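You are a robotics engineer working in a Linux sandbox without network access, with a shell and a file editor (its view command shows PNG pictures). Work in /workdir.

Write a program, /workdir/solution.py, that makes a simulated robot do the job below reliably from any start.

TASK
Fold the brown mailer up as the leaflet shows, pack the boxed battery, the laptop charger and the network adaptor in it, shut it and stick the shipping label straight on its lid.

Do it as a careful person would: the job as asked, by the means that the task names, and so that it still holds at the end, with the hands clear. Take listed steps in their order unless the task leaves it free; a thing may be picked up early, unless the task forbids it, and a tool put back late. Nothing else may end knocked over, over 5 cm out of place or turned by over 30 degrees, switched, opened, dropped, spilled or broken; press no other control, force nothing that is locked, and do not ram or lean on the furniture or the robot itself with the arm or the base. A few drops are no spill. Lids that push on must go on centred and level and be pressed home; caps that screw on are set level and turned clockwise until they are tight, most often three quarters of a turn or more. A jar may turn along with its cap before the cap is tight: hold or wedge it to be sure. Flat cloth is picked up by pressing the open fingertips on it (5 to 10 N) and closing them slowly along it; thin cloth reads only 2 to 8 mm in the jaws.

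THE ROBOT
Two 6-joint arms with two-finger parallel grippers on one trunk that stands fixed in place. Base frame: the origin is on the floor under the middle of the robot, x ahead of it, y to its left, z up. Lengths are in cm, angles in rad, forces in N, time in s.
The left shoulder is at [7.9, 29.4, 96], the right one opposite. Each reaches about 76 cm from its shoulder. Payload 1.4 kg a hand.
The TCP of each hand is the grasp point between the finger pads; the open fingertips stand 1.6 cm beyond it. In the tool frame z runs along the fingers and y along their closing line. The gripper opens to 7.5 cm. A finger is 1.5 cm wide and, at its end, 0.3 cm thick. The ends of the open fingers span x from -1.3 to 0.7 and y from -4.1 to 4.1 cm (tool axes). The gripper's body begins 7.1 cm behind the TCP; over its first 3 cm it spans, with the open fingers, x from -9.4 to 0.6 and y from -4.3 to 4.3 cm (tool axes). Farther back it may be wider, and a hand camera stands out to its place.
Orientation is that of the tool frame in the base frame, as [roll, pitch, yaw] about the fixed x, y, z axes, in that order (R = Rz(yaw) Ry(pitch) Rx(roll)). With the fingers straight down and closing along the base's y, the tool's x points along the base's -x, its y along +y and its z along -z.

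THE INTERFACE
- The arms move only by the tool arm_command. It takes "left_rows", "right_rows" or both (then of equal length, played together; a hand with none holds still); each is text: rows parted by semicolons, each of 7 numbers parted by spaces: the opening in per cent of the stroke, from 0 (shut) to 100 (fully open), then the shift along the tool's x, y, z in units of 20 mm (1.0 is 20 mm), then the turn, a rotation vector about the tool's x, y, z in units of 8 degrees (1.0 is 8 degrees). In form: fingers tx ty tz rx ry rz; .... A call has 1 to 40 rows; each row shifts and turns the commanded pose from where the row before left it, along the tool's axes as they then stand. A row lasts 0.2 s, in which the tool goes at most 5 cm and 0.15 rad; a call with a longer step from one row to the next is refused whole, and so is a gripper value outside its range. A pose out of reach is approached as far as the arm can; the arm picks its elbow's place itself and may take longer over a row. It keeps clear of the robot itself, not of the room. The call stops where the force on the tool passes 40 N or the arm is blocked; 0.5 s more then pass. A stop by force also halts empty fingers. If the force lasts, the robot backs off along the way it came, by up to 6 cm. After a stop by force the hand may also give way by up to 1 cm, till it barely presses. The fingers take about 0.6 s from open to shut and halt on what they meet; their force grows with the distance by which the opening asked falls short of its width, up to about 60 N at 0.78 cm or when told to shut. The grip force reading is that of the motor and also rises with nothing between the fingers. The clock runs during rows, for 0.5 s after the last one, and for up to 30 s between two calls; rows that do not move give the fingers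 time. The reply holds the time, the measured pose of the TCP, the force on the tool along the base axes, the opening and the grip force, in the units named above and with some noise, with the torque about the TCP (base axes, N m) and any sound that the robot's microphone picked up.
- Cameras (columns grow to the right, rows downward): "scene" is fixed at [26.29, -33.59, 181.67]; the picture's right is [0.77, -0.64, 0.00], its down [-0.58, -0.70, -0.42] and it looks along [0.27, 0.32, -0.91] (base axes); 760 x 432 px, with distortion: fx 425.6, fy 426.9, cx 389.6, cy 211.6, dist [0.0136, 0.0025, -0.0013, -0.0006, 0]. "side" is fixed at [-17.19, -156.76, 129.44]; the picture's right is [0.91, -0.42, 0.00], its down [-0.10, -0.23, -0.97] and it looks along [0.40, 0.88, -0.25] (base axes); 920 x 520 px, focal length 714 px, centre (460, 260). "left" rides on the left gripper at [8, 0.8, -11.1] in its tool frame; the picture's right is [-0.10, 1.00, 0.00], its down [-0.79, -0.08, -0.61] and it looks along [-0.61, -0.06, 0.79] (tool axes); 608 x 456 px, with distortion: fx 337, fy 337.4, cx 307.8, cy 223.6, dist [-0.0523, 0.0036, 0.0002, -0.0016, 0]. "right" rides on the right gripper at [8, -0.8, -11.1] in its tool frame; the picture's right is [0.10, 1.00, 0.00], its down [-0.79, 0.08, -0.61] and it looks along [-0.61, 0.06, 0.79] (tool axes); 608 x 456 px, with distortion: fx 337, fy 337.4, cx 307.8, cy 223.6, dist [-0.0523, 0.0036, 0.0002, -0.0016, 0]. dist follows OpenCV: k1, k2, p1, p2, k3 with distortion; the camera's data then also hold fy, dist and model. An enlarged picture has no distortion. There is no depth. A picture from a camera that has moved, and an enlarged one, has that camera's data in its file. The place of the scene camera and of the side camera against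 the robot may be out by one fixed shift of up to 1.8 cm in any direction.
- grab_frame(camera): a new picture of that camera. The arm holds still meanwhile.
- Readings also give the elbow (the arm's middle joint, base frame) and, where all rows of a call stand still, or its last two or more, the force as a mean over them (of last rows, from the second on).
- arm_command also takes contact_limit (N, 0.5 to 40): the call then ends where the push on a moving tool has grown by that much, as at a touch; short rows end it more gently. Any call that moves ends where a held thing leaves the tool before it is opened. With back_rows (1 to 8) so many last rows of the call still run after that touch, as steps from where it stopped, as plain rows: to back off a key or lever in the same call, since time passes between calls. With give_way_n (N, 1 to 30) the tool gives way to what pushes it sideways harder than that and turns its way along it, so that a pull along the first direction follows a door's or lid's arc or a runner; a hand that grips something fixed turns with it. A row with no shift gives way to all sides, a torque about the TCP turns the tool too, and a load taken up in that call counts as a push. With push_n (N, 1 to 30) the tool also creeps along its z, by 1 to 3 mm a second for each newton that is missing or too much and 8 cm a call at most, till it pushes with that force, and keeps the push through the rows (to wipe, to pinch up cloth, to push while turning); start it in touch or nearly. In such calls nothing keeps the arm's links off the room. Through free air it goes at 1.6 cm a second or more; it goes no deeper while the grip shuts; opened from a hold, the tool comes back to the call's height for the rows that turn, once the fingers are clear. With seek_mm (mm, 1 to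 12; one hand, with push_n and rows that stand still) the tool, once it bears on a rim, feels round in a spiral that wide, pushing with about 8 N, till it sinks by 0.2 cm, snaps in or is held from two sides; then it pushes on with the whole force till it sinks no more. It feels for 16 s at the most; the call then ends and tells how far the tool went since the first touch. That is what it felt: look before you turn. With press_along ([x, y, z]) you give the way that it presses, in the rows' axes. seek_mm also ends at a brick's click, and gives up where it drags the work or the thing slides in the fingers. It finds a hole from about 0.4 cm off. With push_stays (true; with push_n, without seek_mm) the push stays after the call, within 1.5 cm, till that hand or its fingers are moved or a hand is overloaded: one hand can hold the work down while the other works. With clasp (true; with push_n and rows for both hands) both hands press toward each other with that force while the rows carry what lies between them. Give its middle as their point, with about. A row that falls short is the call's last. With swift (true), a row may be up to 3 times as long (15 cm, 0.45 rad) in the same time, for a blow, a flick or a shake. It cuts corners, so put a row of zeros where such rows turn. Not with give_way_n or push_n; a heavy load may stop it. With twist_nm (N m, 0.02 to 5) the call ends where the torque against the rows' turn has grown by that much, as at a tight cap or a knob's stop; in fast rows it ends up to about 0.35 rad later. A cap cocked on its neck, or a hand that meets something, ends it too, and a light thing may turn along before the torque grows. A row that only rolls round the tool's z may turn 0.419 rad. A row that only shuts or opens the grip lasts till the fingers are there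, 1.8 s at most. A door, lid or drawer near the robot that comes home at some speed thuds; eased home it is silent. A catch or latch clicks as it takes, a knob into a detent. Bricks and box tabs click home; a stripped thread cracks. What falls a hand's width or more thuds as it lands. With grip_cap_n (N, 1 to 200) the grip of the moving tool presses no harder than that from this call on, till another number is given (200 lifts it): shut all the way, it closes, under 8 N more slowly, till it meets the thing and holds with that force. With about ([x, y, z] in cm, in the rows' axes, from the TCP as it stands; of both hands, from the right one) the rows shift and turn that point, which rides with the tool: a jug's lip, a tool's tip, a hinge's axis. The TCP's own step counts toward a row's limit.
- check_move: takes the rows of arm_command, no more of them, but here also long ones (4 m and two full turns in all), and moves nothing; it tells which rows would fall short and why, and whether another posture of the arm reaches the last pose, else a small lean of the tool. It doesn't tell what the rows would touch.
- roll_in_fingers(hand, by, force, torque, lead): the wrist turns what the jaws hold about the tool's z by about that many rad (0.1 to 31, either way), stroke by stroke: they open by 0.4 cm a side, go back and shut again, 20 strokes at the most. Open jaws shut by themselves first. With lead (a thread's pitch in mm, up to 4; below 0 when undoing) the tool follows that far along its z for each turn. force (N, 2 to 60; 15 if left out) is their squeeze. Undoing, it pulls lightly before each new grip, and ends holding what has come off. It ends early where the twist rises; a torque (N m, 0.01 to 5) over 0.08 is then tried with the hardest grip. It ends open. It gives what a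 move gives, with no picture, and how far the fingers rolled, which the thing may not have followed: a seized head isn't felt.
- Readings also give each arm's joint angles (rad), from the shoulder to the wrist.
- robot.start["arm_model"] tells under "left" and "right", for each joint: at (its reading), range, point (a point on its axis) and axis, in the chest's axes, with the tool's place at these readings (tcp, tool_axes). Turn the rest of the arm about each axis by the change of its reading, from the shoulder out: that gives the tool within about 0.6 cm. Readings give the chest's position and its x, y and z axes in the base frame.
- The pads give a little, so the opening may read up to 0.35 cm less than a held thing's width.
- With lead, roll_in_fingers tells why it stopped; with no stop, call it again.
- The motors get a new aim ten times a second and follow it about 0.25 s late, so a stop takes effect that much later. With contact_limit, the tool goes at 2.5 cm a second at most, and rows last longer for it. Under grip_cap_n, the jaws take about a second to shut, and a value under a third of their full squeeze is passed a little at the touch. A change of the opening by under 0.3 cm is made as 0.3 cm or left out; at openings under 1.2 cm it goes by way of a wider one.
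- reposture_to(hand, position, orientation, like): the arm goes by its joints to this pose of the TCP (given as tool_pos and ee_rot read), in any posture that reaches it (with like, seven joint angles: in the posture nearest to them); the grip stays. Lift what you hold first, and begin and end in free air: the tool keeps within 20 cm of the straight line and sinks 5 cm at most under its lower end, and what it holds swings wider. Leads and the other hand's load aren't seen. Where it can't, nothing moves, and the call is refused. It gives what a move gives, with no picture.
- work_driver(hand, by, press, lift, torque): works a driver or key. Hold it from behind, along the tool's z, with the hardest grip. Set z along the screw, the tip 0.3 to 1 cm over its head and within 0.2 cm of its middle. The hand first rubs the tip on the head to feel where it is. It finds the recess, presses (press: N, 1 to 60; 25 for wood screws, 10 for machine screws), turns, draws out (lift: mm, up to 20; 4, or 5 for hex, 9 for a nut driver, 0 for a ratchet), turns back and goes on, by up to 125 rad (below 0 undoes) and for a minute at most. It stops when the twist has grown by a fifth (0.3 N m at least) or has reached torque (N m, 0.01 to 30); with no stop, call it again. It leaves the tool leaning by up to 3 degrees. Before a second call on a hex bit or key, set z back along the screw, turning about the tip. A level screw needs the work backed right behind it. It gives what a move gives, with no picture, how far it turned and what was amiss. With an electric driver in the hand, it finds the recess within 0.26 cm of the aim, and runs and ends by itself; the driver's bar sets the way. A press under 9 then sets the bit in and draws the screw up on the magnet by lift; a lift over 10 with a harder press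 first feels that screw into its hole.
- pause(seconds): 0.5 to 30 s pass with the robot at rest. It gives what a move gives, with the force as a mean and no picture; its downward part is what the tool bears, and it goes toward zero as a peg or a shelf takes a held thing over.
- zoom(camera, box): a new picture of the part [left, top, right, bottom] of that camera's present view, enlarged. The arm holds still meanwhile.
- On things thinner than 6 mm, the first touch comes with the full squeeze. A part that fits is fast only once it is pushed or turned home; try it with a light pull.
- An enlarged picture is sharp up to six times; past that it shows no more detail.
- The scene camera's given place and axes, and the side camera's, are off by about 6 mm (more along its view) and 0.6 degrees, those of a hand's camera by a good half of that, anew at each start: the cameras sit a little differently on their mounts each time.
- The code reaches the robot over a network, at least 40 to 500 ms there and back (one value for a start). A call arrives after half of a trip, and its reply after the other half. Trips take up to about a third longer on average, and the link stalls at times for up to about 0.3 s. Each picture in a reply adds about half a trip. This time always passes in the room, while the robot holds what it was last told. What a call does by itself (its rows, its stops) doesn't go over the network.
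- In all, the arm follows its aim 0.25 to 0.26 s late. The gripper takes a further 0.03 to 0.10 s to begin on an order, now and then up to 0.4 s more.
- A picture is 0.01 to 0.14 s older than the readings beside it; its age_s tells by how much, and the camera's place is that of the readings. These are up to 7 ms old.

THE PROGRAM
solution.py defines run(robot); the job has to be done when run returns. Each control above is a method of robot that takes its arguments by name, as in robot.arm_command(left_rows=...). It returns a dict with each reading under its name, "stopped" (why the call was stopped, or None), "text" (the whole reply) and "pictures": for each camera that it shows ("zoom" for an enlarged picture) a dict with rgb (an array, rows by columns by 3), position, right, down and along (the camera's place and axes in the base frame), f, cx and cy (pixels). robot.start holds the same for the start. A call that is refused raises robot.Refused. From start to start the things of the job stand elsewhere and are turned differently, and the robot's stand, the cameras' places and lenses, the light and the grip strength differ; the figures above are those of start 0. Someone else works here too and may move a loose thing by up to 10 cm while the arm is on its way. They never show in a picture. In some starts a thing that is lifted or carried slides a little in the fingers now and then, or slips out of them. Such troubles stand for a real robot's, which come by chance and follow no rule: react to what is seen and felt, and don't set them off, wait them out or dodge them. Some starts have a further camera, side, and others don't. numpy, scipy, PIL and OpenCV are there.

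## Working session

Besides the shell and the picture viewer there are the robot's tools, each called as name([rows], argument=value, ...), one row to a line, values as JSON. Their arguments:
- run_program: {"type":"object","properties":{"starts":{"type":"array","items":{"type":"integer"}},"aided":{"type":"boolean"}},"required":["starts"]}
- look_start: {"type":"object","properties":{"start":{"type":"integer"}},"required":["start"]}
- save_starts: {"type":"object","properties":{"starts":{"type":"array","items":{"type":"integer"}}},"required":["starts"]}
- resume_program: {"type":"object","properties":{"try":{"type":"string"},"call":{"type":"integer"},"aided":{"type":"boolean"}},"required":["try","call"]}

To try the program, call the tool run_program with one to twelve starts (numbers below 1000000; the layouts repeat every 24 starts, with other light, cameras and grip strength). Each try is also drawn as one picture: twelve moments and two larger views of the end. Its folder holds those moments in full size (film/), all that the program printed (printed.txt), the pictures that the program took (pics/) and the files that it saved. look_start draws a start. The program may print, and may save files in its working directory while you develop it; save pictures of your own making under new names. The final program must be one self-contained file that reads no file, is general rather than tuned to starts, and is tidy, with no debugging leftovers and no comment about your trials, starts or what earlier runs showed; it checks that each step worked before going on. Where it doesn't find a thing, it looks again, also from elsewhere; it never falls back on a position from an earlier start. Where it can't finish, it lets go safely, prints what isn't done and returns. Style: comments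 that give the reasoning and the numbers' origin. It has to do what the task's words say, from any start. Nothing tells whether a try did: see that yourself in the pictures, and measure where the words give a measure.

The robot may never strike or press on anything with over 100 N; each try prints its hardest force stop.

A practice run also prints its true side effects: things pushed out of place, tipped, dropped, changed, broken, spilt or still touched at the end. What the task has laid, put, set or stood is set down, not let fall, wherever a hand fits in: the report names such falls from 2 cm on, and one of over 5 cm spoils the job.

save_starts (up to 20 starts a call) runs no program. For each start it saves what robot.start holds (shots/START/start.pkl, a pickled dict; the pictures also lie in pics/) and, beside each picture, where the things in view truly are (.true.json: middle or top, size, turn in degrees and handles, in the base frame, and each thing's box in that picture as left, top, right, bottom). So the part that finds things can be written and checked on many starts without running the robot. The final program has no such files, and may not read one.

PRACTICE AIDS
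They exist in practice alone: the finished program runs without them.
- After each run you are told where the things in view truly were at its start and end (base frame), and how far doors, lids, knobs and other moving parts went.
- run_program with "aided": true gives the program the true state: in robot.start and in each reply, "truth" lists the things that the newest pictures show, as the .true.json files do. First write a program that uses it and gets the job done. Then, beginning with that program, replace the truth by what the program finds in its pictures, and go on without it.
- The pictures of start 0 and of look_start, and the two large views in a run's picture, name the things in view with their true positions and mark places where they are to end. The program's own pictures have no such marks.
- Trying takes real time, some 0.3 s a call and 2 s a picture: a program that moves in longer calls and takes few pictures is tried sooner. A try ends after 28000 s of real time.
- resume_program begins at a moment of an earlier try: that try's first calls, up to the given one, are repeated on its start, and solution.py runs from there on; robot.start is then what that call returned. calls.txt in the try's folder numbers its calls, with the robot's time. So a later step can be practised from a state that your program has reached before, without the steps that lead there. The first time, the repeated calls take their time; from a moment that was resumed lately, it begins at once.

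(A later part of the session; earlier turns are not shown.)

```bash
cd /workdir; grep -v "^  see [0-9]* $" runs/167_start86/log.txt | tail -n 40 | cut -c1-200
```

```text
fold
   edge l [  9.2 -12.4  -0.1] [ 9.3 -4.9  0.4] err [-0.7 -0.2 -0.2] w7.50 g0.7 b-0.0 f-0.0 -0.2 0.2 0.6 [-7. -1.  7.]
   grip l [  9.2 -12.    0. ] [ 9.2 -6.8  0.1] err [-1.4 -0.8 -0.6] w5.23 g7.1 b-0.0 f1.7 -0.2 0.2 0.6 [-6. -0. 14.]
   free l [  9.  -12.3   0. ] [ 9.1 -7.1  0. ] err [-2.1 -0.3 -0.5] w5.23 g6.4 b-0.0 f0.0 -0.2 0.2 0.6 [-1. -1. 14.]
   lift l [ 9.1 -9.7  0.5] [ 9.1 -7.6  0.1] err [-0.3  0.1  0.3] w2.07 g0.0 b-0.0 f-0.0 -0.2 0.0 0.6 [-3.  4. 10.]
   under r [  9.4 -14.1   0.1] [  9.4 -14.1   0.1] err [-3.8 -0.7  0.1] w0.00 g38.0 b0.0 f-0.0 -0.2 0.0 0.6 [-19.  -8.  29.]
   open l [  9.2 -14.9   1.9] [ 9.2 -7.7  0.1] err [-5.3 -0.5 -0.3] w7.44 g0.1 b0.0 f-0.0 -0.2 0.0 0.6 [-4. -2. 13.]
   STOP 110 stopped in row 2 (right hand): the force on the tool passed its limit at 49 N (the readings are from after the
fold stopped in row 2 (right hand): the force on the tool passed its limit at 49 N (the readings are from after the stop); the commanded pose is now the measured one
one
   edge l [  9.  -12.3  -0.1] [ 9.1 -4.8  0.4] err [-0.3 -0.2 -0.3] w7.50 g1.0 b-0.0 f-0.0 -0.2 0.0 0.6 [-6.  1.  7.]
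   grip l [  8.9 -12.3  -0.2] [ 9.  -5.3  0. ] err [-0.6  0.3 -0.2] w7.02 g6.4 b-0.0 f-0.0 -0.2 0.0 0.6 [-4.  0. 12.]
   free l [  8.8 -12.7  -0.2] [ 8.8 -5.6 -0. ] err [-1.1  0.5 -0.1] w7.02 g6.4 b-0.0 f0.0 -0.2 0.0 0.6 [-0. -1. 12.]
   lift l [  8.9 -12.4   1.5] [ 8.9 -5.5  0.1] err [-0.   0.2 -0.2] w7.02 g6.6 b-0.0 f13.2 -0.2 0.0 0.6 [-2. -0. 12.]
   more l [  8.9 -11.9   2.7] [ 8.9 -5.4  0.1] err [ 0.1 -0.  -0.1] w7.01 g6.1 b-0.0 f23.1 -0.2 0.0 0.6 [-2. -2. 10.]
   more l [ 9.  -9.4  1.9] [ 8.9 -6.3  0.2] err [1.  0.6 0.7] w3.59 g0.0 b-0.4 f4.1 -0.2 -0.1 0.6 [-8.  7.  8.]
   more l [ 8.8 -7.7  0.7] [ 8.7 -6.9  0.3] err [2.  0.9 1.2] w0.90 g0.1 b-0.9 f3.7 -0.2 -0.1 0.6 [-1.  1.  8.]
   more l [ 8.6 -7.3  0.2] [ 8.6 -7.3  0.2] err [1.4 1.7 0.2] w0.00 g45.0 b-1.4 f2.8 -0.2 -0.1 0.6 [ 5. -1. 10.]
   more l [ 8.5 -7.4  0. ] [ 8.5 -7.4  0. ] err [1.1 1.9 0.1] w0.00 g45.7 b-1.4 f2.8 -0.2 -0.1 0.6 [ 5. -1. 14.]
   rest (0.6187009608652793, -0.5, 6.1)
one
   edge l [  8.8 -12.1  -0.1] [ 8.8 -4.6  0.4] err [-0.2  0.7 -0.1] w7.50 g0.2 b0.0 f6.1 -0.2 0.2 0.1 [-8.  1.  9.]
   grip l [  8.7 -12.   -0.1] [ 8.7 -5.2  0.1] err [-0.7  0.8 -0.2] w6.75 g7.8 b-0.0 f6.8 -0.2 0.2 0.1 [-6. -0. 15.]
   free l [  8.6 -12.2  -0.1] [ 8.6 -5.5  0. ] err [-1.4  1.  -0. ] w6.75 g8.0 b-0.0 f7.0 -0.2 0.2 0.1 [-1. -1. 15.]
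   lift l [  8.7 -11.9   1.6] [ 8.7 -5.3  0.1] err [-0.5  0.9 -0.2] w6.75 g8.5 b-0.0 f20.5 -0.2 0.2 0.1 [-8.  3. 14.]
   more l [  8.7 -11.    3.6] [ 8.7 -5.1  0.2] err [ 0.3  0.4 -0.1] w6.73 g7.9 b-0.0 f37.8 -0.2 0.2 0.1 [-7.  2. 13.]
   more l [  8.8 -10.1   4.6] [ 8.7 -5.   0.2] err [ 0.   0.2 -0. ] w6.73 g8.1 b-0.0 f48.1 -0.2 0.2 0.1 [-12.   5.  13.]
   more l [  8.8 -10.1   4.6] [ 8.7 -5.   0.2] err [0.2 0.1 0.1] w6.73 g8.1 b-0.0 f48.1 -0.2 0.2 0.1 [-5.  1. 13.]
   more l [  8.7 -11.5   2.7] [ 8.7 -5.2  0.2] err [-1.4  1.1 -0.4] w6.73 g7.5 b-0.0 f29.5 -0.2 0.2 0.1 [ 2. -2. 14.]
   more l [  8.6 -12.1   1.3] [ 8.6 -5.5  0.2] err [-1.6  1.1 -0.1] w6.73 g8.2 b-0.0 f17.4 -0.2 0.2 0.1 [ 5. -4. 14.]
   rest (2.1173411020540254, -0.1, 17.3)
  see 180 f-1/17
== crack n181 t378 p28 cpu4 40.4 -2.1 -81 
```

```bash
cd /workdir; ls; wc -l src/*; cat exp/crk.py; cat exp/crk0.py
```

```text
build.py
dev
exp
old
pics
runs
shots
solution.py
src
start0
   211 src/10_geom.py
    84 src/20_mailer.py
    68 src/25_body.py
   183 src/28_vision.py
   195 src/30_motion.py
   188 src/40_cell.py
   246 src/45_survey.py
   135 src/48_track.py
   168 src/50_hand.py
   206 src/53_items.py
   237 src/56_place.py
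   390 src/60_fold.py
   104 src/65_pack.py
   154 src/70_close.py
   158 src/80_label.py
    49 src/90_run.py
  2776 total
FAR_TIP=None
def span(pitch,y=-4.62):
    return one_finger((9,y,0.3),(0,pitch,90),100,Y)
def pressing(T,force):
    far=max((TIP+(0,s*3.9,0) for s in(1,-1)),key=lambda p:apply(T,p)[1]); return T,wrench(T,np.array(force,float),far)
PRY=Fold("front","front",(9,-11.2,-0.5),{5:(-24,27,90),40:(-24,35,90)},26)
def pk(hand,tag):
    e,b,f=edge_z(hand); T=hand.at; tips=sorted((apply(T,TIP+(0,s*hand.arms.width(hand.side)/2,0)) for s in(1,-1)),key=lambda p:p[1])
    log('  ',tag,hand.side[0],*tips,'err',np.degrees(rotvec(T[:3,:3]@hand.aim[:3,:3].T)),'w%.2f g%.1f'%(hand.arms.width(hand.side),hand.arms.reply[hand.side+'_grip_force']),'b%.1f f%.1f'%(b,f),perr(true_box(),hand.cell.B),np.round(hand.arms.reply[hand.side+'_contact_force']))
def trial(U,tag,cap=6,down=20,pitch=-7,fold=0,more=()):
    c=U.cell; L=U.other
    if c.arms.push[L.side].any(): c.back_off()
    U.press(HOLD_BACK_WALL@np.eye(4),20)
    before=shifted(span(4),(0,-1.1,-.3)); edge=shifted(span(4),(0,0,-.1))
    L.go(shifted(before,UP*3),100,margin=1.5)
    L.move([before,(before,-8*UP),(before,-8*UP)],4)
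    L.move([(edge,(0,2,-7)),(edge,(0,7,-6)),(edge,(0,7,-6))],3); pk(L,'edge')
    y=-4.62-np.clip(L.lag()[1],-1,1)
    L.move([(span(2.3,y),(0,6,-12)),pressing(span(2.3,y),(0,5,-down))],3)
    L.set_opening(0,4,grip_cap_n=cap); pk(L,'grip')
    L.move([pressing(span(2.3,y),(0,0,-down))],3)
    U.leave(UP*4); pk(L,'free')
    L.move([pressing(span(p,y),(0,0,-down)) for p in np.linspace(2.3,pitch,6)],3); pk(L,'lift')
    for p in more: L.move([pressing(span(a,y),(0,0,-down)) for a in np.linspace(pitch,p,4)],4); pk(L,'more'); pitch=p
    if fold:
        start=tool((9,y-8.9,0.25),(-24,24,90))
        U.go(shifted(start,UP*3),0,margin=1.5); U.move([start,(start,-3*UP),(shifted(PRY.pose(0),(0,y+4.62-.3,0)),(0,2,-2))],4); pk(U,'under')
        L.set_opening(100,3,grip_cap_n=200); pk(L,'open')
        U.move(PRY.sweep((3,0.5),(30,1),(fold,1)),5); pk(U,'apex')
        U.move(PRY.sweep((fold,1),(15,0)),10); U.leave((2,-2,3)); pk(L,'end')
    else:
        L.set_opening(100,3,grip_cap_n=200)
    L.leave(UP*4); log('   rest',edge_z(L))
def variants():
    return [('fold',dict(fold=20,cap=4,down=13,pitch=-9)),('one',dict(cap=6,down=14,pitch=-12,more=(-22,-30,-30,-15,-5))),('one',dict(cap=6,down=14,pitch=-12,more=(-30,-40,-40,-20,-8)))]
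def the_hand(c): return Hand(c,max(SIDES,key=lambda side:best_place(c,wall_needs(side))[1]))
def d_room(c):
    hand=the_hand(c); make_room(c,wall_needs(hand.side)); DEV['side']=hand.side
    log('side',hand.side,pp(c.B)); c.back_off(); holder=hand.other
    holder.press(HOLD_BACK_WALL,20); holder.move([(HOLD_BACK_WALL,(0,-4,-21))])
def edge_z(hand):
    hand.cell.robot.grab_frame(camera='scene'); b,f=TR['back wall']['now'],TR['front wall']['now']
    return 17.02*math.sin(rad(b))+7.22*math.sin(rad(f)),b,f
def d_crack(c):
    hand=Hand(c,DEV['side'])
    for tag,k in variants():
        try: log(tag); trial(hand,tag,**k); inspect(c,[])
        except Trouble as t: log(tag,t); c.back_off()
def run(robot):
    steps_run(robot,[('ready',d_ready),('room',d_room),('crack',d_crack)],dict(peek=0))
```

```bash
cd /workdir; cat src/60_fold.py
```

```text
# ---------------------------------------------------------------------------
# Leaflet step 2: the front and back walls
# ---------------------------------------------------------------------------
HOLD_BACK_WALL = tool((4.4, 8.7, 0.3), (-47, 2, 94))
HOLD_MIDDLE = tool((1, 0, 0.3), (-11, 3, 17))
HOLD_INNER_WALL = tool((20.5, 0, 0.3), (-40, 0, 90))
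FRONT_LEANS = {0: (-16, 35, 90), 90: (-22, 40, 90)}
FRONT_UP = Fold("front", "front", (5, -10.5, -0.5), FRONT_LEANS, 26)
BEFORE_FRONT = tool((5, -13.8, 0.5), (-16, 16, 90))
FRONT_OVER = Fold("front", "front", (-4, -10.9, -0.5), {20: (-16, 22, 90), 90: FRONT_LEANS[90]}, 24)
# The back wall is raised by the flap's edge, with the side of a finger 2.8 cm above its tip.
BACK_UP = Fold("back", "flap", (8.7, 24.5, -0.9), {12: (-42, 34, -15), 60: (-62, 22, -15), 100: (-55, 5, -15)},
               28, tip=np.array([0.3, 0, -1.2]))
# Rocked and turned by turns, a pad walks on its two corners down past the lifted edge, by 2 to 3 mm a step.
# The edge is only 3 mm high, so the finger begins nearly upright, with its lowest corner sure to touch first.
WALK = ((-5, 6, 101), (14, 6, 101), (14, 8, 78), (-15, 10, 78), (-15, 12, 100))


def at_front_edge(angle, lean=WALK[0], radius=17.02):
    """An open finger's pad against the front edge, which swings about the back crease."""
    point = (4, 4.9 - radius * math.cos(rad(angle)), radius * math.sin(rad(angle)) + 0.05)
    return one_finger(point, lean, 45, -Y)


def crack(hand):
    """No finger gets under flat card, but friction on its edge lifts it by a centimetre, and then one does.
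    Tipping the card further bends the back crease, after which the front edge stays clear of the table."""
    before, edge = at_front_edge(0, radius=18.2), at_front_edge(0)
    for _ in range(4):
        hand.go(shifted(before, UP * 3), 45, margin=1.5)
        # The joints' friction takes up some 3 N, so it needs more to be sure that the tip is right down.
        hand.move([before, (before, -8 * UP), (before, -8 * UP)], 4)
        hand.move([(edge, (0, 2, -7)), (edge, (0, 7, -6)), (edge, (0, 7, -3))], 3)
        say(hand, "edge")
        felt = 17.1 + np.clip(hand.lag()[1], -1.2, 0.5)
        # Once the edge has slipped off the pad, nothing stands against the push and the hand runs ahead.
        if np.linalg.norm(hand.lag()) < 1.8:
            hand.move([(at_front_edge(4, lean, felt), (0, 7, 1)) for lean in WALK for _ in range(2)], 6)
            say(hand, "walked")
        if np.linalg.norm(hand.lag()) < 1.8:
            lean, under = FRONT_LEANS[0], felt - 1.2
            hand.move([(at_front_edge(5, lean, felt), (0, 5, 1)), (at_front_edge(5, lean, under), (0, 2, 1))], 6)
            hand.move([(at_front_edge(a, lean, under), rot(-X * rad(a)) @ (0, 0, 2)) for a in range(10, 46, 5)], 12)
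            say(hand, "up")
            return hand.move([at_front_edge(a, lean, radius) for a, radius in ((35, under), (25, under), (18, 19))], 10)
        note("slip")
        hand.move([shifted(hand.aim, UP * 3)], 8)
    raise Trouble("the front edge slips off the finger")


def under_front(angle, front):
    """Shut fingertips under the front wall, which swings with the bottom about the back crease."""
    F = panel_frames({"bottom": angle, "front": front})["front"]
    point = np.maximum(apply(F, (5, -10.6, -0.55)), (-np.inf, -np.inf, 0.6))
    return tool(point, (-16, 35 + 0.15 * angle, 90)), F[:3, 2] * 2 * (angle > 0)


def hold_flat(hand):
    """Press the mailer on the table by the far part of an end wall. If it has tipped up, the fingers follow it down."""
    tilt = rad(hand.cell.angles["bottom"])
    hand.press(HOLD_INNER_WALL, 25, max(100 - 120 * abs(tilt), 55), (0, 8 - 8 * math.cos(tilt), 4 + 8 * math.sin(tilt)))
    hand.cell.angles["bottom"] = 0


def raise_front(cell, hand, count):
    cell.back_off()
    holder, front = hand.other, max(cell.angles["front"] - 5, 0)
    holder.press(HOLD_BACK_WALL, 20)
    holder.move([(HOLD_BACK_WALL, (0, -4, -21))])
    if cell.angles["front"] + cell.angles["bottom"] < 9:
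        crack(hand)
        hand.move([shifted(BEFORE_FRONT, UP * 2.5)], 8, 0)
    else:
        hand.go(shifted(BEFORE_FRONT, UP * 2.5), 0, margin=1.5)
    hand.move([BEFORE_FRONT, under_front(0, 0)], 4)
    # The back crease has to be bent so far that the lid stays off the table for all its weight.
    angles = np.linspace(0, 56 + 3 * count, 8)
    hand.move([under_front(angle, front) for angle in angles], 10)
    cell.arms.wait(2 + 2 * count)
    say(hand, "tipped")
    hand.move([under_front(angle, front) for angle in angles[::-1]], 12)
    cell.angles.update(bottom=20, back=20)
    holder.draw_off(UP * 5)
    holder.move([shifted(HOLD_MIDDLE, UP * 5), shifted(HOLD_MIDDLE, UP * 3)])
    holder.move([HOLD_MIDDLE, (HOLD_MIDDLE, -20 * UP)], 4)
    say(hand, "under")
    hand.move(FRONT_UP.sweep((5 + front, 0.5), (30 + front / 2, 1.2), (60, 1)), 5)
    FRONT_UP.lead(hand, 60, 90, ([0], [1]))
    say(hand, "apex")
    hand.move(FRONT_UP.sweep((90, 1), (35, 0)), 10)
    cell.angles.update(bottom=0, front=42)
    hand.draw_off((2, -2, 3))
    # The hands change parts, so that the mailer is never let go.
    hold_flat(hand)
    holder.leave(UP * 5)


def behind_lid(back, lid, panel, point, lean, moment, drag=0.0):
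    F = panel_frames({"back": back, "lid": lid})[panel]
    return tool(apply(F, (*point, -0.5)), lean), (F[:3, 2] - drag * F[:3, 1]) * moment / (point[1] - 4.9)


# Past upright the lid would take the bend in place of the back crease, so the finger slides down to the wall.
BACK_OVER = [behind_lid(*row) for row in (
    (104, 10, "flap", (6.5, 23.5), (-42, -8, -15), 30), (112, 8, "lid", (6, 19.5), (-37, -12, -15), 30, 0.4),
    (122, 4, "lid", (5, 15), (-33, -12, -15), 30, 0.4), (131, 0, "back", (3, 11.6), (-28, -12, -15), 30, 0.4),
    (138, 0, "back", (3, 11.4), (-28, -8, -15), 50), (144, 0, "back", (3, 11.4), (-28, -4, -15), 90))]
BACK_EASED = [behind_lid(*row) for row in (
    (130, 0, "back", (3, 11.4), (-28, -8, -15), 20), (112, 0, "lid", (5, 15), (-33, -12, -15), 10),
    (95, 0, "flap", (6.5, 23.5), (-42, -8, -15), 3), (70, 0, "flap", (8, 23.5), (-55, 0, -15), 0))]


def get_behind_lid(cell, hand):
    """Come in from the side, behind the leaning lid; gives the angle at which the finger then stands."""
    angle = np.clip(cell.angles["back"] + cell.angles["lid"] * 0.6 - 9, 10, 70)
    hand.go(shifted(BACK_UP.pose(angle), X * np.interp(angle, (10, 40), (4.5, 7))), 0)
    hand.move([BACK_UP.pose(angle)], 8)
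    return angle


def overbend_back(cell, hand):
    hold_flat(hand.other)
    angle = get_behind_lid(cell, hand)
    hand.move(BACK_UP.sweep((angle, 0), (angle + 20, 1), (105, 1)), 12)
    hand.move(BACK_OVER, 8)
    cell.arms.wait(4)  # a crease goes on yielding for some seconds
    say(hand, "apex")
    hand.move(BACK_EASED, 12)
    cell.angles.update(back=80, lid=2)
    hand.leave(X * 10)


def overbend_front(cell, hand):
    hold_flat(hand.other)
    angle = max(cell.angles["front"] - 25, 10)
    hand.go(shifted(FRONT_OVER.pose(angle), (0, -2, 1)), 0, margin=1.5)
    hand.move(FRONT_OVER.sweep((angle, 0), (90, 1), (133, 1.3)), 12)
    hand.move(FRONT_OVER.sweep((133, 1.3), (143, 3.3)), 8)
    cell.arms.wait(4)
    say(hand, "apex")
    hand.move(FRONT_OVER.sweep((143, 2), (70, 0)))
    cell.angles["front"] = 82
    hand.leave((0, -2, 5))


def wall_needs(side):
    """One hand raises the front wall and then holds the mailer, while the other one sets both walls."""
    return ([(side, T) for T in (at_front_edge(0, radius=18.2), at_front_edge(4, WALK[2]), BEFORE_FRONT, HOLD_INNER_WALL)]
            + [(OTHER[side], T) for T in (HOLD_BACK_WALL, shifted(BACK_UP.pose(10), X * 4.5), BACK_UP.pose(35),
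                                          shifted(FRONT_OVER.pose(17), (0, -2, 1)), BACK_OVER[-1][0])])


def fold_walls(cell):
    hand = Hand(cell, max(SIDES, key=lambda side: best_place(cell, wall_needs(side))[1]))
    make_room(cell, wall_needs(hand.side))
    fold_until(cell, "raise the front wall", dict(front=28, back=7), ["lid"], lambda n: raise_front(cell, hand, n))
    fold_until(cell, "set the back wall", dict(back=66, lid=-20), ["flap", "left back ear", "right back ear"],
               lambda _: overbend_back(cell, hand.other))
    fold_until(cell, "set the front wall", dict(front=70), [], lambda _: overbend_front(cell, hand.other))
    hand.leave(UP * 4)


# ---------------------------------------------------------------------------
# Leaflet steps 3 to 5: ears, outer walls, inner walls. One hand holds the
# mailer by its front wall or by its lid, which also keeps that wall upright.
# ---------------------------------------------------------------------------
END_PARTS = ("outer", "top", "inner", "front ear", "back ear")
WAY_OFF = {"front": (1, -0.5, 6), "lid": (9.5, 0, 1.5)}


def on_front_wall(angle):
    return tool(on_panel("front", (6, -9.1, 0), {"front": angle}), rot(X * rad(90 - angle)) @ axes(-20, 0, 90))


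def on_lid(lid, back=89):
    """Pinching the lid's edge, between its hinge and the wing."""
    turned = panel_frames({"back": back, "lid": lid})["lid"] @ inv(panel_frames({"back": 90})["lid"])
    return turned @ tool((7.8, 4.9, 12), (-63, -1, -90))


def lid_needs(side):
    return [(side, T) for T in (shifted(on_lid(0), WAY_OFF["lid"]), on_lid(0, 83))]


def pinch(hand, panel="front", angle=88):
    """Take hold of the front wall or the lid, stand that wall at an angle, and press the mailer on the table with it."""
    cell, wall = hand.cell, "front" if panel == "front" else "back"
    if (cell.pinching, cell.pinched) != (hand.side, panel):
        unpinch(cell)
        T = on_front_wall(cell.angles[wall]) if panel == "front" else on_lid(cell.angles["lid"], cell.angles[wall])
        hand.check_reach(T)
        hand.go(shifted(T, WAY_OFF[panel]), 55, margin=1.5)
        hand.move([T], 10)
        hand.set_opening(0, 4, grip_cap_n=200)
        cell.pinching, cell.pinched = hand.side, panel
        if not 0.1 < cell.arms.width(hand.side) < 0.5:
            raise Trouble("the %s is not between the fingers" % panel)
    elif abs(cell.angles[wall] - angle) < 2.5:
        return
    held, force = (on_front_wall(angle), 15) if panel == "front" else (on_lid(0, angle), 10)
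    hand.move([(held, cell.arms.push[hand.side][2] * UP), (held, -force * UP)], 8)
    cell.angles.update({wall: angle, "lid": cell.angles["lid"] * (panel == "front")})


def unpinch(cell):
    if cell.pinching:
        hand, cell.pinching = Hand(cell, cell.pinching), None
        hand.move([hand.aim])
        hand.set_opening(45)
        hand.leave(WAY_OFF[cell.pinched])
        inspect(cell, ["front"] if cell.pinched == "front" else ["back", "lid"])


def ear_fold(wall, angle=88):
    y, lean = (-6.8, (-58, 15, -10)) if wall == "front" else (6.8, (-55, 35, -30))
    return Fold("right %s ear" % wall, "right %s ear" % wall, (13.1, y, -0.6), {0: lean}, 9, {wall: angle})


def fold_ear(cell, hand, wall, count):
    # Past upright a wall would lower its ear onto the flat end wall, where it jams. By the lid it is held less surely.
    pinch(hand.other, *(("front", 88 - 4 * count) if wall == "front" else ("lid", 85 - 4 * count)))
    name = hand.own(wall + " ear")
    fold, first = ear_fold(wall, cell.angles[wall]), min(cell.angles[name] - 25, 45)
    hand.go(shifted(fold.pose(first), (3, 0, 1)), 0, margin=1.5)
    hand.move(fold.sweep((first, 0), (first + 45, 1), (90, 1), (138, 1 + 0.5 * count)), 6)
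    cell.arms.wait(3)
    say(hand, "apex")
    hand.move(fold.sweep((138, 1), (65, 0)), 10)
    cell.angles[name] = 85
    hand.leave((6, 0, 3))


def ear_needs(side, wall):
    fold = ear_fold(wall)
    held = [(OTHER[side], on_front_wall(88))] if wall == "front" else lid_needs(OTHER[side])
    return held + [(side, shifted(fold.pose(-35), (3, 0, 1))), (side, fold.pose(138))]


def fold_in_ears(cell):
    for side, wall in (("left", "front"), ("left", "back"), ("right", "back"), ("right", "front")):
        hand = Hand(cell, side)
        make_room(cell, ear_needs(side, wall), OTHER[side])
        fold_until(cell, "fold in the %s %s ear" % (side, wall), {hand.own(wall + " ear"): 60}, [],
                   lambda n: fold_ear(cell, hand, wall, n))


def behind_end_wall(outer, roll, y, lean=(-52, 20, -8), force=0.0, opening=0):
    """The inner finger on the outside of the inner wall, near its end; roll is the bend of the two top creases."""
    F = panel_frames({"right outer": outer, "right top": roll / 2, "right inner": roll / 2})["right inner"]
    point = apply(F, (np.interp(roll, (10, 60), (23.3, 22.6)), y, -0.5))
    point[2] = max(point[2], 1.0)  # pushed along the table, the fingertip would dig in
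    return one_finger(point, lean, opening, -X), F[:3, 2] * force, opening


def rolling(outer, roll, force=0.0):
    """The fingers open as they roll the inner wall over, so that one of them stays outside the outer wall."""
    share, upright = np.interp(roll, (10, 90), (0, 1)), np.interp(outer, (45, 90), (0, 1))
    lean = (-52 + 32 * share * upright, 28 + 5 * (upright + share), 8 * share - 8)
    return behind_end_wall(outer, roll, 0.8 + 1.2 * share, lean, force, np.clip((roll - 10) * 2.5, 0, 100))


def raise_end_wall(cell, hand, count):
    """The holding hand lifts the whole mailer a little, so that a finger gets under the flat wall."""
    holder, under = hand.other, behind_end_wall(0, 0, -2)[0]
    pinch(holder)
    hand.go(shifted(under, (4, 0, 3)), 0, margin=1.5)
    hand.move([shifted(under, X * 4)], 8)
    held = holder.aim
    holder.move([held, shifted(held, UP * (4.6 + count))], 6)
    hand.move([under], 10)
    holder.move([held, (held, -15 * UP)], 5)
    say(hand, "under")
    hand.move([behind_end_wall(a, 0, -2, force=1.3) for a in range(5, 96, 10)], 8)
    cell.arms.wait(2)
    say(hand, "apex")
    hand.move([behind_end_wall(a, 0, -2) for a in range(85, 24, -10)])
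    cell.angles[hand.own("outer")] = 36
    hand.leave((4, 0, 1))


def straighten_back(cell, hand):
    angle = get_behind_lid(cell, hand)
    hand.move(BACK_UP.sweep((angle, 0), (96, 0.6)))
    say(hand, "apex", BACK_UP.tip)
    hand.move(BACK_UP.sweep((96, 0.5), (72, 0)))
    cell.angles["back"] = 84
    hand.leave(X * 10)


def astride_end_wall(angle, reach, push=(0, 0, 0), opening=None, tx=0):
    """One finger outside the upright outer wall, the other on the inner wall, which hangs from its top
    at an angle below level, at some reach from there."""
    x, _, z = np.array([9.63, 0, 7.45]) + rot(-Y * rad(angle)) @ (-reach, 0, 0.15)
    opening = opening or (10.47 - x) / STROKE
    return one_finger((x, 2.5, z), (tx, 40, 0), opening, -X), push, opening


def below_end_wall(outer, force=0.0):
    """The outer one of the open fingers on the outside of the outer wall."""
    F = panel_frames({"right outer": outer})["right outer"]
    lean = between(outer, (70, 90), ((-52, 28, -8), (-25, 38, 0)))
    return one_finger(apply(F, (15.7, 2, -0.3)), lean, 100, X), F[:3, 2] * force


def roll_end_wall(cell, hand):
    first = max(cell.angles[hand.own("outer")] - 22, 8)
    if cell.angles[hand.own("top")] + cell.angles[hand.own("inner")] < 50:
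        hand.go(shifted(rolling(first, 0)[0], (4, 0, 0.5)), 0, margin=1.5)
        hand.move([rolling(a, 0) for a in np.linspace(first, 40, 4)] + [rolling(a, 5, 1.3) for a in range(55, 96, 10)], 10)
        say(hand, "up")
        hand.move([rolling(90, roll, 2.5) for roll in range(10, 101, 10)], 6)
    else:
        # A wall that has sprung open again stands half rolled; pushed by its end, it would jam on the ears.
        hand.go(shifted(below_end_wall(first)[0], (5, 0, 1)), 100, margin=1.5)
        hand.move([below_end_wall(a, a / 30) for a in np.linspace(first, 90, 8)], 6)
    say(hand, "rolled")
    hand.move([astride_end_wall(*row) for row in (
        (15, 4.5, (0, 0, -3), 80, -10), (25, 4.4, (-1, 0, -4), 67), (45, 4.6, (-2, 0, -4)),
        (58, 5, (-2, 0, -3)), (70, 5, (-1, 0, -2)), (80, 4.9), (90, 4.9))], 3)


def lock_end_wall(cell, hand, count):
    # The ear of a leaning back wall stands so high that it keeps the tab from its slot, and lifting the mailer
    # has let that wall sag. Once one end is locked, it holds the front wall and mostly the back wall too.
    first = cell.angles[hand.other.own("outer")] < 80
    pinch(hand.other, "front" if first or cell.angles["back"] > 84 else "lid", 89)
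    if first and (count == 0 or cell.angles["back"] < 83):
        straighten_back(cell, hand)
    cell.arms.clicked = False
    T = astride_end_wall(90, 5.2)[0]
    # A wall that is down but not locked stays where it is by friction.
    if cell.angles[hand.own("outer")] > 80 and cell.angles[hand.own("top")] + cell.angles[hand.own("inner")] > 160:
        hand.go(T @ pose(p=-UP * 9), 40, margin=1.5)
        hand.move([T], 6)
    else:
        roll_end_wall(cell, hand)
    # Right down, the two walls and the ears between them read 0.85 cm. Low fingers have the most leverage for that.
    for _ in range(3):
        hand.set_opening(0, 4)
        shut = cell.arms.width(hand.side)
        say(hand, "shut")
        if not 1.1 < shut < 2.2:
            break
        hand.move([hand.aim] * 2 + [shifted(T, -0.3 * UP)] * 2, 4, (shut + 0.6) / STROKE)
    if not 0.5 < shut < 1.6 or np.linalg.norm(hand.lag()) > 2:
        raise Trouble("the end wall is not between the fingers")
    # The tab drops into its slot once the wall's top is pressed down (by the palm) and the walls are squeezed.
    hand.move([T] * 3, opening=22)
    snug = (shut + 0.06) / STROKE
    for force, opening in ((5, 22), (5, snug), (28, snug), (28, 22), (28, shut / STROKE), (28, 22),
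                           (32, snug), (32, snug - 2)):
        hand.move([(T, wrench(T, -force * UP, np.array([0.3, 0, -7.0])))] * 2, opening=opening)
        if cell.arms.clicked:
            break
    say(hand, "locked %s" % force)
    hand.set_opening(22)
    hand.move([T])
    hand.set_opening(40, 2)
    cell.angles.update({hand.own(part): 90 for part in END_PARTS})
    hand.leave(T[:3, 2] * -9)


def end_needs(side):
    return [(OTHER[side], on_front_wall(88))] + [(side, T) for T in (
        shifted(behind_end_wall(0, 0, -2)[0], X * 4), shifted(rolling(15, 0)[0], X * 4), astride_end_wall(90, 5)[0])]


def raise_end(cell, hand):
    make_room(cell, end_needs(hand.side), hand.other.side)
    fold_until(cell, "raise the %s wall" % hand.side, {hand.own("outer"): 18}, ["back"],
               lambda n: raise_end_wall(cell, hand, n))


def roll_end(cell, hand):
    def look():
        # A click vouches for the inner wall, which is hard to see.
        inspect(cell, ["back", *map(hand.own, ("outer",) if cell.arms.clicked else ("outer", "top", "inner"))])

    needs = end_needs(hand.side)
    if cell.angles[hand.other.own("outer")] < 80:
        needs += [(hand.side, T) for T in (shifted(BACK_UP.pose(60), X * 7), BACK_UP.pose(96))]
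    elif cell.angles["back"] <= 84:
        needs += lid_needs(hand.other.side)
    make_room(cell, needs, hand.other.side)
    until(cell, "lock the %s wall" % hand.side, lambda: cell.arms.clicked and cell.angles[hand.own("outer")] > 80,
          lambda n: lock_end_wall(cell, hand, n), look, 6)
    cell.locked.update({hand.own(part): 90 for part in END_PARTS})
    cell.angles.update(cell.locked)
```

```bash
cd /workdir; cat src/50_hand.py src/90_run.py src/48_track.py
```

```text
# ---------------------------------------------------------------------------
# Working at the mailer. It is symmetric, so every move is written for the
# right hand in the mailer's frame and is mirrored for the left one. The leans
# come from a search for the most room between hand, panels and joint limits.
# ---------------------------------------------------------------------------
MIRROR, FLIP = np.diag([-1.0, 1, 1, 1]), np.diag([1.0, -1, 1, 1])
X, Y = np.eye(3)[:2]
UPRIGHT = {"front": 89, "back": 89}


def axes(tx, ty, az):
    """A lean: the fingers point down, swung tx degrees toward +X and ty toward +Y;
    the camera stands toward the front (az = 0), the right (90) or the left (-90)."""
    return rot([rad(ty), -rad(tx), 0]) @ frame(-UP, [math.sin(rad(az)), -math.cos(rad(az)), 0])


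def tool(point, lean, tip=TIP):
    """The tool's pose that brings a point of it, by default the fingertips, to a point."""
    R = axes(*lean) if np.ndim(lean) == 1 else lean
    return pose(R, point - R @ tip)


def one_finger(point, lean, opening, toward):
    """The same for the pad of the finger that stands toward a direction."""
    return tool(point, lean, TIP + Y * opening * STROKE / 2 * np.sign(tool(point, lean)[:3, 1] @ toward))


def on_panel(name, point, angles):
    return apply(panel_frames(angles)[name], point)


def mirror(side, T):
    return T if side == "right" else MIRROR @ T @ FLIP


class Hand:
    def __init__(self, cell, side):
        self.cell, self.arms, self.side = cell, cell.arms, side

    @property
    def other(self):
        return Hand(self.cell, OTHER[self.side])

    @property
    def aim(self):
        return mirror(self.side, inv(self.cell.B) @ self.arms.aim[self.side])

    @property
    def at(self):
        return mirror(self.side, inv(self.cell.B) @ self.arms.at(self.side))

    def lag(self, tip=TIP):
        return apply(self.aim, tip) - apply(self.at, tip)

    def own(self, part):
        return self.side + " " + part

    def placed(self, waypoint):
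        if not isinstance(waypoint, tuple):
            return self.cell.B @ mirror(self.side, waypoint)
        T, push, *opening = waypoint
        if push is not None:
            push = np.reshape(push, (-1, 3))
            push = push * (1 if self.side == "right" else np.array([[-1, 1, 1], [1, -1, -1]])[:len(push)])
            push = (push @ self.cell.B[:3, :3].T).ravel()
        return (self.placed(T), push, *opening)

    def move(self, waypoints, speed=15, opening=None, **options):
        self.arms.move(self.side, [self.placed(w) for w in waypoints], speed, opening, **options)

    def check_reach(self, T):
        if solve_arm(self.side, self.placed(T))[1] < 0:
            self.cell.needs.append((self.side, T))  # the next try begins by making room for it
            raise Trouble("the %s hand can't reach its work" % self.side)

    def go(self, T, opening, **options):
        self.check_reach(T)
        self.cell.go(self.side, self.placed(T), opening, **options)

    def set_opening(self, opening, rows=3, **options):
        self.arms.set_opening(self.side, opening, rows, **options)

    def draw_off(self, step, speed=12):
        """Take the push off, then step away."""
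        self.move([self.aim, shifted(self.aim, step)], speed)

    def leave(self, step):
        self.draw_off(step)
        self.cell.go_home(self.side)

    def press(self, T, force, opening=0, above=UP * 4):
        """Hold the card down on the table with the fingertips."""
        if self.arms.push[self.side].any():
            if np.linalg.norm(self.aim - T) < 3:
                return
            self.draw_off(UP * 4)
        self.go(shifted(T, above), opening, margin=1.5)
        self.move([shifted(T, UP * 1.2), T, (T, -force * UP)], 6)


class Fold:
    """Turning a crease with fingertips that bear on one point of a panel beyond it. The moment (N cm) is what
    the crease resists with at a right angle. Card springs back to about 0.57 of the angle it was bent to."""

    def __init__(self, crease, panel, point, leans, moment, rest=(), tip=TIP):
        self.crease, self.panel, self.point, self.leans, self.tip = crease, panel, point, leans, tip
        self.rest = dict(rest)
        _, pivot, axis, _ = PANELS[crease]
        self.force = moment / abs(np.cross([*axis, 0], np.subtract(point, [*pivot, 0]))[2])

    def frame(self, angle):
        return panel_frames({**self.rest, self.crease: angle})[self.panel]

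    def pose(self, angle):
        point = apply(self.frame(angle), self.point)
        point[2] = max(point[2], 0.25)
        return tool(point, between(angle, list(self.leans), list(self.leans.values())), self.tip)

    def at(self, angle, effort):
        return self.pose(angle), self.frame(angle)[:3, 2] * self.force * effort

    def sweep(self, *marks):
        """Waypoints every 6 degrees through marks of (angle, share of the moment)."""
        return [self.at(*mark) for a, b in zip(marks, marks[1:])
                for mark in np.linspace(a, b, int(abs(b[0] - a[0]) / 6) + 2)]

    def lead(self, hand, first, last, efforts, most=14):
        """A sweep in stages, each of which adds to the push what the hand lagged behind in the one before."""
        extra = np.zeros(3)

        def pushed(angle):
            T, push = self.at(angle, np.interp(angle, *efforts))
            push = push + self.frame(angle)[:3, :3] @ extra
            return T, push * min(1, most / np.linalg.norm(push))

        stages = np.linspace(first, last, math.ceil(abs(last - first) / 15) + 1)
        for a, b in zip(stages, stages[1:]):
            for attempt in range(3):
                hand.move([pushed(c) for c in (np.linspace(a, b, 4)[1:] if attempt == 0 else [b])], 8)
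                lag = hand.lag(self.tip) @ self.frame(b)[:3, :3]
                extra += 2 * (lag - np.clip(lag, -0.15, 0.15))
                if np.linalg.norm(lag) < 0.6:
                    break


def until(cell, what, done, attempt, look, tries=3):
    """Do a step, look at what came of it, and do it again if need be."""
    for count in range(tries):
        try:
            if count and cell.needs:
                make_room(cell, cell.needs)
            attempt(count)
        except Trouble as trouble:
            cell.recover(trouble)
            inspect(cell, ["front", "back", "lid"])
        look()
        if done():
            return
        print("Still to do: %s." % what)
    raise Trouble("could not " + what)


def fold_until(cell, what, least, others, attempt):
    """The same for a step that has to leave some creases at no less than some angles, and may move others."""
    until(cell, what, lambda: all(cell.angles[name] >= angle for name, angle in least.items()), attempt,
          lambda: inspect(cell, [*least, *others]), 4)


# ---------------------------------------------------------------------------
# The job
# ---------------------------------------------------------------------------
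def get_ready(cell):
    for tries_left in (2, 1, 0):
        try:
            look_round(cell)
            calibrate(cell)
            # With the scene camera put right, everything is measured again.
            return look_round(cell)
        except Trouble as trouble:
            if not tries_left:
                raise
            cell.recover(trouble)


def fold_ends(cell):
    # A locked end makes the mailer too stiff to get under the other one, so both are raised first.
    for side in ("right", "left"):
        raise_end(cell, Hand(cell, side))
    for side in ("left", "right"):
        roll_end(cell, Hand(cell, side))
    # With their ears caught at both ends, the long walls stand upright for good.
    cell.locked.update(UPRIGHT)
    cell.angles.update(UPRIGHT, lid=cell.angles["lid"] + cell.angles["back"] - UPRIGHT["back"])


def pack_all(cell):
    open_wide(cell)
    for name in BERTHS:
        pack(cell, name)


STEPS = {"find the things": get_ready, "fold up the front and back walls": fold_walls, "fold in the ears": fold_in_ears,
         "fold and lock the end walls": fold_ends, "pack the three items": pack_all, "shut the mailer": close_up,
         "stick on the label": stick_label}


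def run(robot):
    cell, todo = Cell(robot), list(STEPS)
    try:
        while todo:
            STEPS[todo[0]](cell)
            print("Done: %s." % todo.pop(0))
    except (Trouble, robot.Refused) as trouble:
        print("Stopped: %s. Not done: %s." % (trouble, "; ".join(todo)))
        cell.back_off()


# ---------------------------------------------------------------------------
# Seeing where the mailer lies and how far its creases are folded
# ---------------------------------------------------------------------------
TRAVEL = {"bottom": (0, 45), "front": (0, 100), "back": (0, 100), "lid": (-40, 92), "flap": (-10, 110), "ear": (-25, 115),
          "outer": (0, 90), "inner": (0, 92), "wing": (-10, 110)}
# Where a hand's camera looks from, in the mailer's frame: along its length, and into it from the front.
EYES = ((40, -6, 26), (18, -19, 36))


def covered(views, parts):
    """The cardboard that the parts cover in some pictures, less all else that they cover (cm2)."""
    return sum(np.vdot(view.shadow(parts), view.maps["brown"] * view.clear) / view.scale(parts[0][1][:3, 3]) ** 2
               for view in views)


def likeness(views, B, angles):
    parts = mailer_parts(B, angles)
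    return covered(views, parts) + sum(view.edge_support(parts) for view in views)


def fit_mailer(views, B, angles, free, reaches):
    """Refine a state that is nearly right. Any crease may have given a little, the free ones a lot."""
    def state(x):
        return flat_pose(*x[:3], TABLE_Z), dict(zip(CREASES, x[3:]))

    x = np.concatenate([level(B), [angles[name] for name in CREASES]])
    sigma = [1, 1, 0.08] + [6 if name in free else 0.01 if name == "bottom" else 1 for name in CREASES]
    return state(fit_outline(views, lambda x: mailer_parts(*state(x)), "brown", x, sigma, reaches)[0])


def seek_mailer(view, B, angles):
    """The mailer's rough pose from the scene camera, even if it has been pushed or turned a good way.
    From so far off a shift on the table is a plain shift in the picture."""
    shrink, middle, best = view.scale(B[:3, 3]) / 1.5, apply(B, (0, 3, 0)), (-np.inf, B)

    def small(image):
        return cv2.resize(image, None, fx=1 / shrink, fy=1 / shrink, interpolation=cv2.INTER_AREA)

    brown = np.pad(small(view.maps["brown"] * view.clear), 24)
    # A slide may leave the blank turned any way; the folded box would look much the same the other way round.
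    for turn in np.radians(np.arange(-180, 180, 4) if angles["back"] < 45 else np.arange(-48, 49, 4)):
        turned = about(middle, UP * turn) @ B
        pattern = small(view.shadow(mailer_parts(turned, angles)))
        _, top, _, corner = cv2.minMaxLoc(cv2.matchTemplate(brown, pattern, cv2.TM_CCORR))
        ray = view.rays(view.project(middle)[None] + (np.array(corner) - 24) * shrink)[0]
        step = view.T[:3, 3] + ray * (middle[2] - view.T[2, 3]) / ray[2] - middle
        best = max(best, (top, shifted(turned, step)), key=lambda option: option[0])
    return best[1]


def place_mailer(views, B, angles, held):
    """The mailer's pose; the first picture is the scene camera's. Only a loose mailer can have gone far."""
    near = fit_mailer(views, B, angles, (), (2.5, 1.2, 0.6))[0]
    if held:
        return near
    far = fit_mailer(views, seek_mailer(views[0], B, angles), angles, (), (2.5, 1.2, 0.6))[0]
    # A panel that isn't folded as expected would also fit a little better elsewhere.
    return far if likeness(views, far, angles) > likeness(views, near, angles) + 25 * len(views) else near


def scan_creases(views, B, expected, creases):
    """Try the creases over their whole travel. One that doesn't show stays as it was expected."""
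    def settings(name, step):
        # The top of an end wall is so narrow that its two creases count as one.
        low, high = TRAVEL[name.split()[-1]]
        return [dict.fromkeys([name, name.replace("inner", "top")], a) for a in np.arange(low, high + 1.0, step)]

    def worth(angles):
        return likeness(views, B, angles) - 0.25 * sum(min(abs(angles[name] - expected[name]), 30) for name in creases)

    def one_by_one(angles):
        for name in creases:
            angles = max([angles] + [{**angles, **setting} for setting in settings(name, 5)], key=worth)
        return angles

    options = [one_by_one(expected)]
    for a, b in (("bottom", "back"), ("bottom", "front"), ("back", "lid"), ("lid", "flap"),
                 ("left outer", "left inner"), ("right outer", "right inner")):
        if a in creases and b in creases:
            grid = [{**options[0], **first, **second} for first in settings(a, 10) for second in settings(b, 10)]
            grid.sort(key=lambda angles: -covered(views, mailer_parts(B, angles)))
            options.append(one_by_one(max(grid[:15], key=worth)))
    return max(options, key=worth)


def track(views, B, angles, creases, held):
    B = place_mailer(views, B, angles, held)
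    B = fit_mailer(views, B, angles, creases, (1.2, 0.6))[0]
    angles = scan_creases(views, B, angles, [name for name in CREASES if name in creases and "top" not in name])
    return fit_mailer(views, B, angles, creases, (1.0, 0.5, 0.4))


def watch(cell, side, eye):
    return cell.peer(side, *apply(cell.B, np.multiply([eye, (3, 2, 7)], (1 if side == "right" else -1, 1, 1))))


def views_of_load(cell, side, eye):
    """Pictures of what one hand holds over the mailer, from above and from the other hand.
    Each is put right by the mailer in it, so no error of a camera or an arm is left between the two."""
    views = [cell.look_down(square_round(cell.B @ pose(p=UP * 8), 17)), watch(cell, OTHER[side], eye)]
    cell.go_home(OTHER[side])
    views = [view for view in views if view is not None]
    for view in views:
        view.T = cell.B @ inv(fit_mailer([view], cell.B, cell.angles, (), (1.2, 0.6, 0.4))[0]) @ view.T
    return views


def inspect(cell, creases, again=True):
    """Bring the mailer's place up to date, and the angles of some creases."""
    free = [side for side in SIDES if not cell.arms.push[side].any() and side not in (cell.pinching, cell.holding)]
    held, expected = len(free) < 2, cell.B
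    creases = [*creases, "bottom"] if "back" in creases and not held and cell.lid_lies_flat() else creases
    try:
        for side in free:
            cell.go_home(side)
        views = [cell.look_down(square_round(cell.B @ pose(p=(0, 5, 4)), 29))]
        # The hands go round the mailer where it truly is.
        cell.B = place_mailer(views, expected, cell.angles, held)
        for side in free if creases else ():
            views += [watch(cell, side, eye) for eye in EYES[:3 - len(free)]]
            cell.go_home(side)
        views = [view for view in views if view is not None]
        B, angles = track(views, expected, cell.angles, [name for name in creases if name not in cell.locked], held)
        audit(cell, views, B, angles, creases, held, expected)
        if sum(view.agreement(mailer_parts(B, angles), "brown", 0.5)[0] for view in views) < 25:
            raise Trouble("the mailer does not look as it should")
        cell.B, cell.angles = B, {**angles, **cell.locked}
    except Trouble as trouble:
        if not again:
            raise
        # With both hands off it, the mailer is seen better and from more sides.
        cell.recover(trouble)
        inspect(cell, creases or ["back", "lid"], False)
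```

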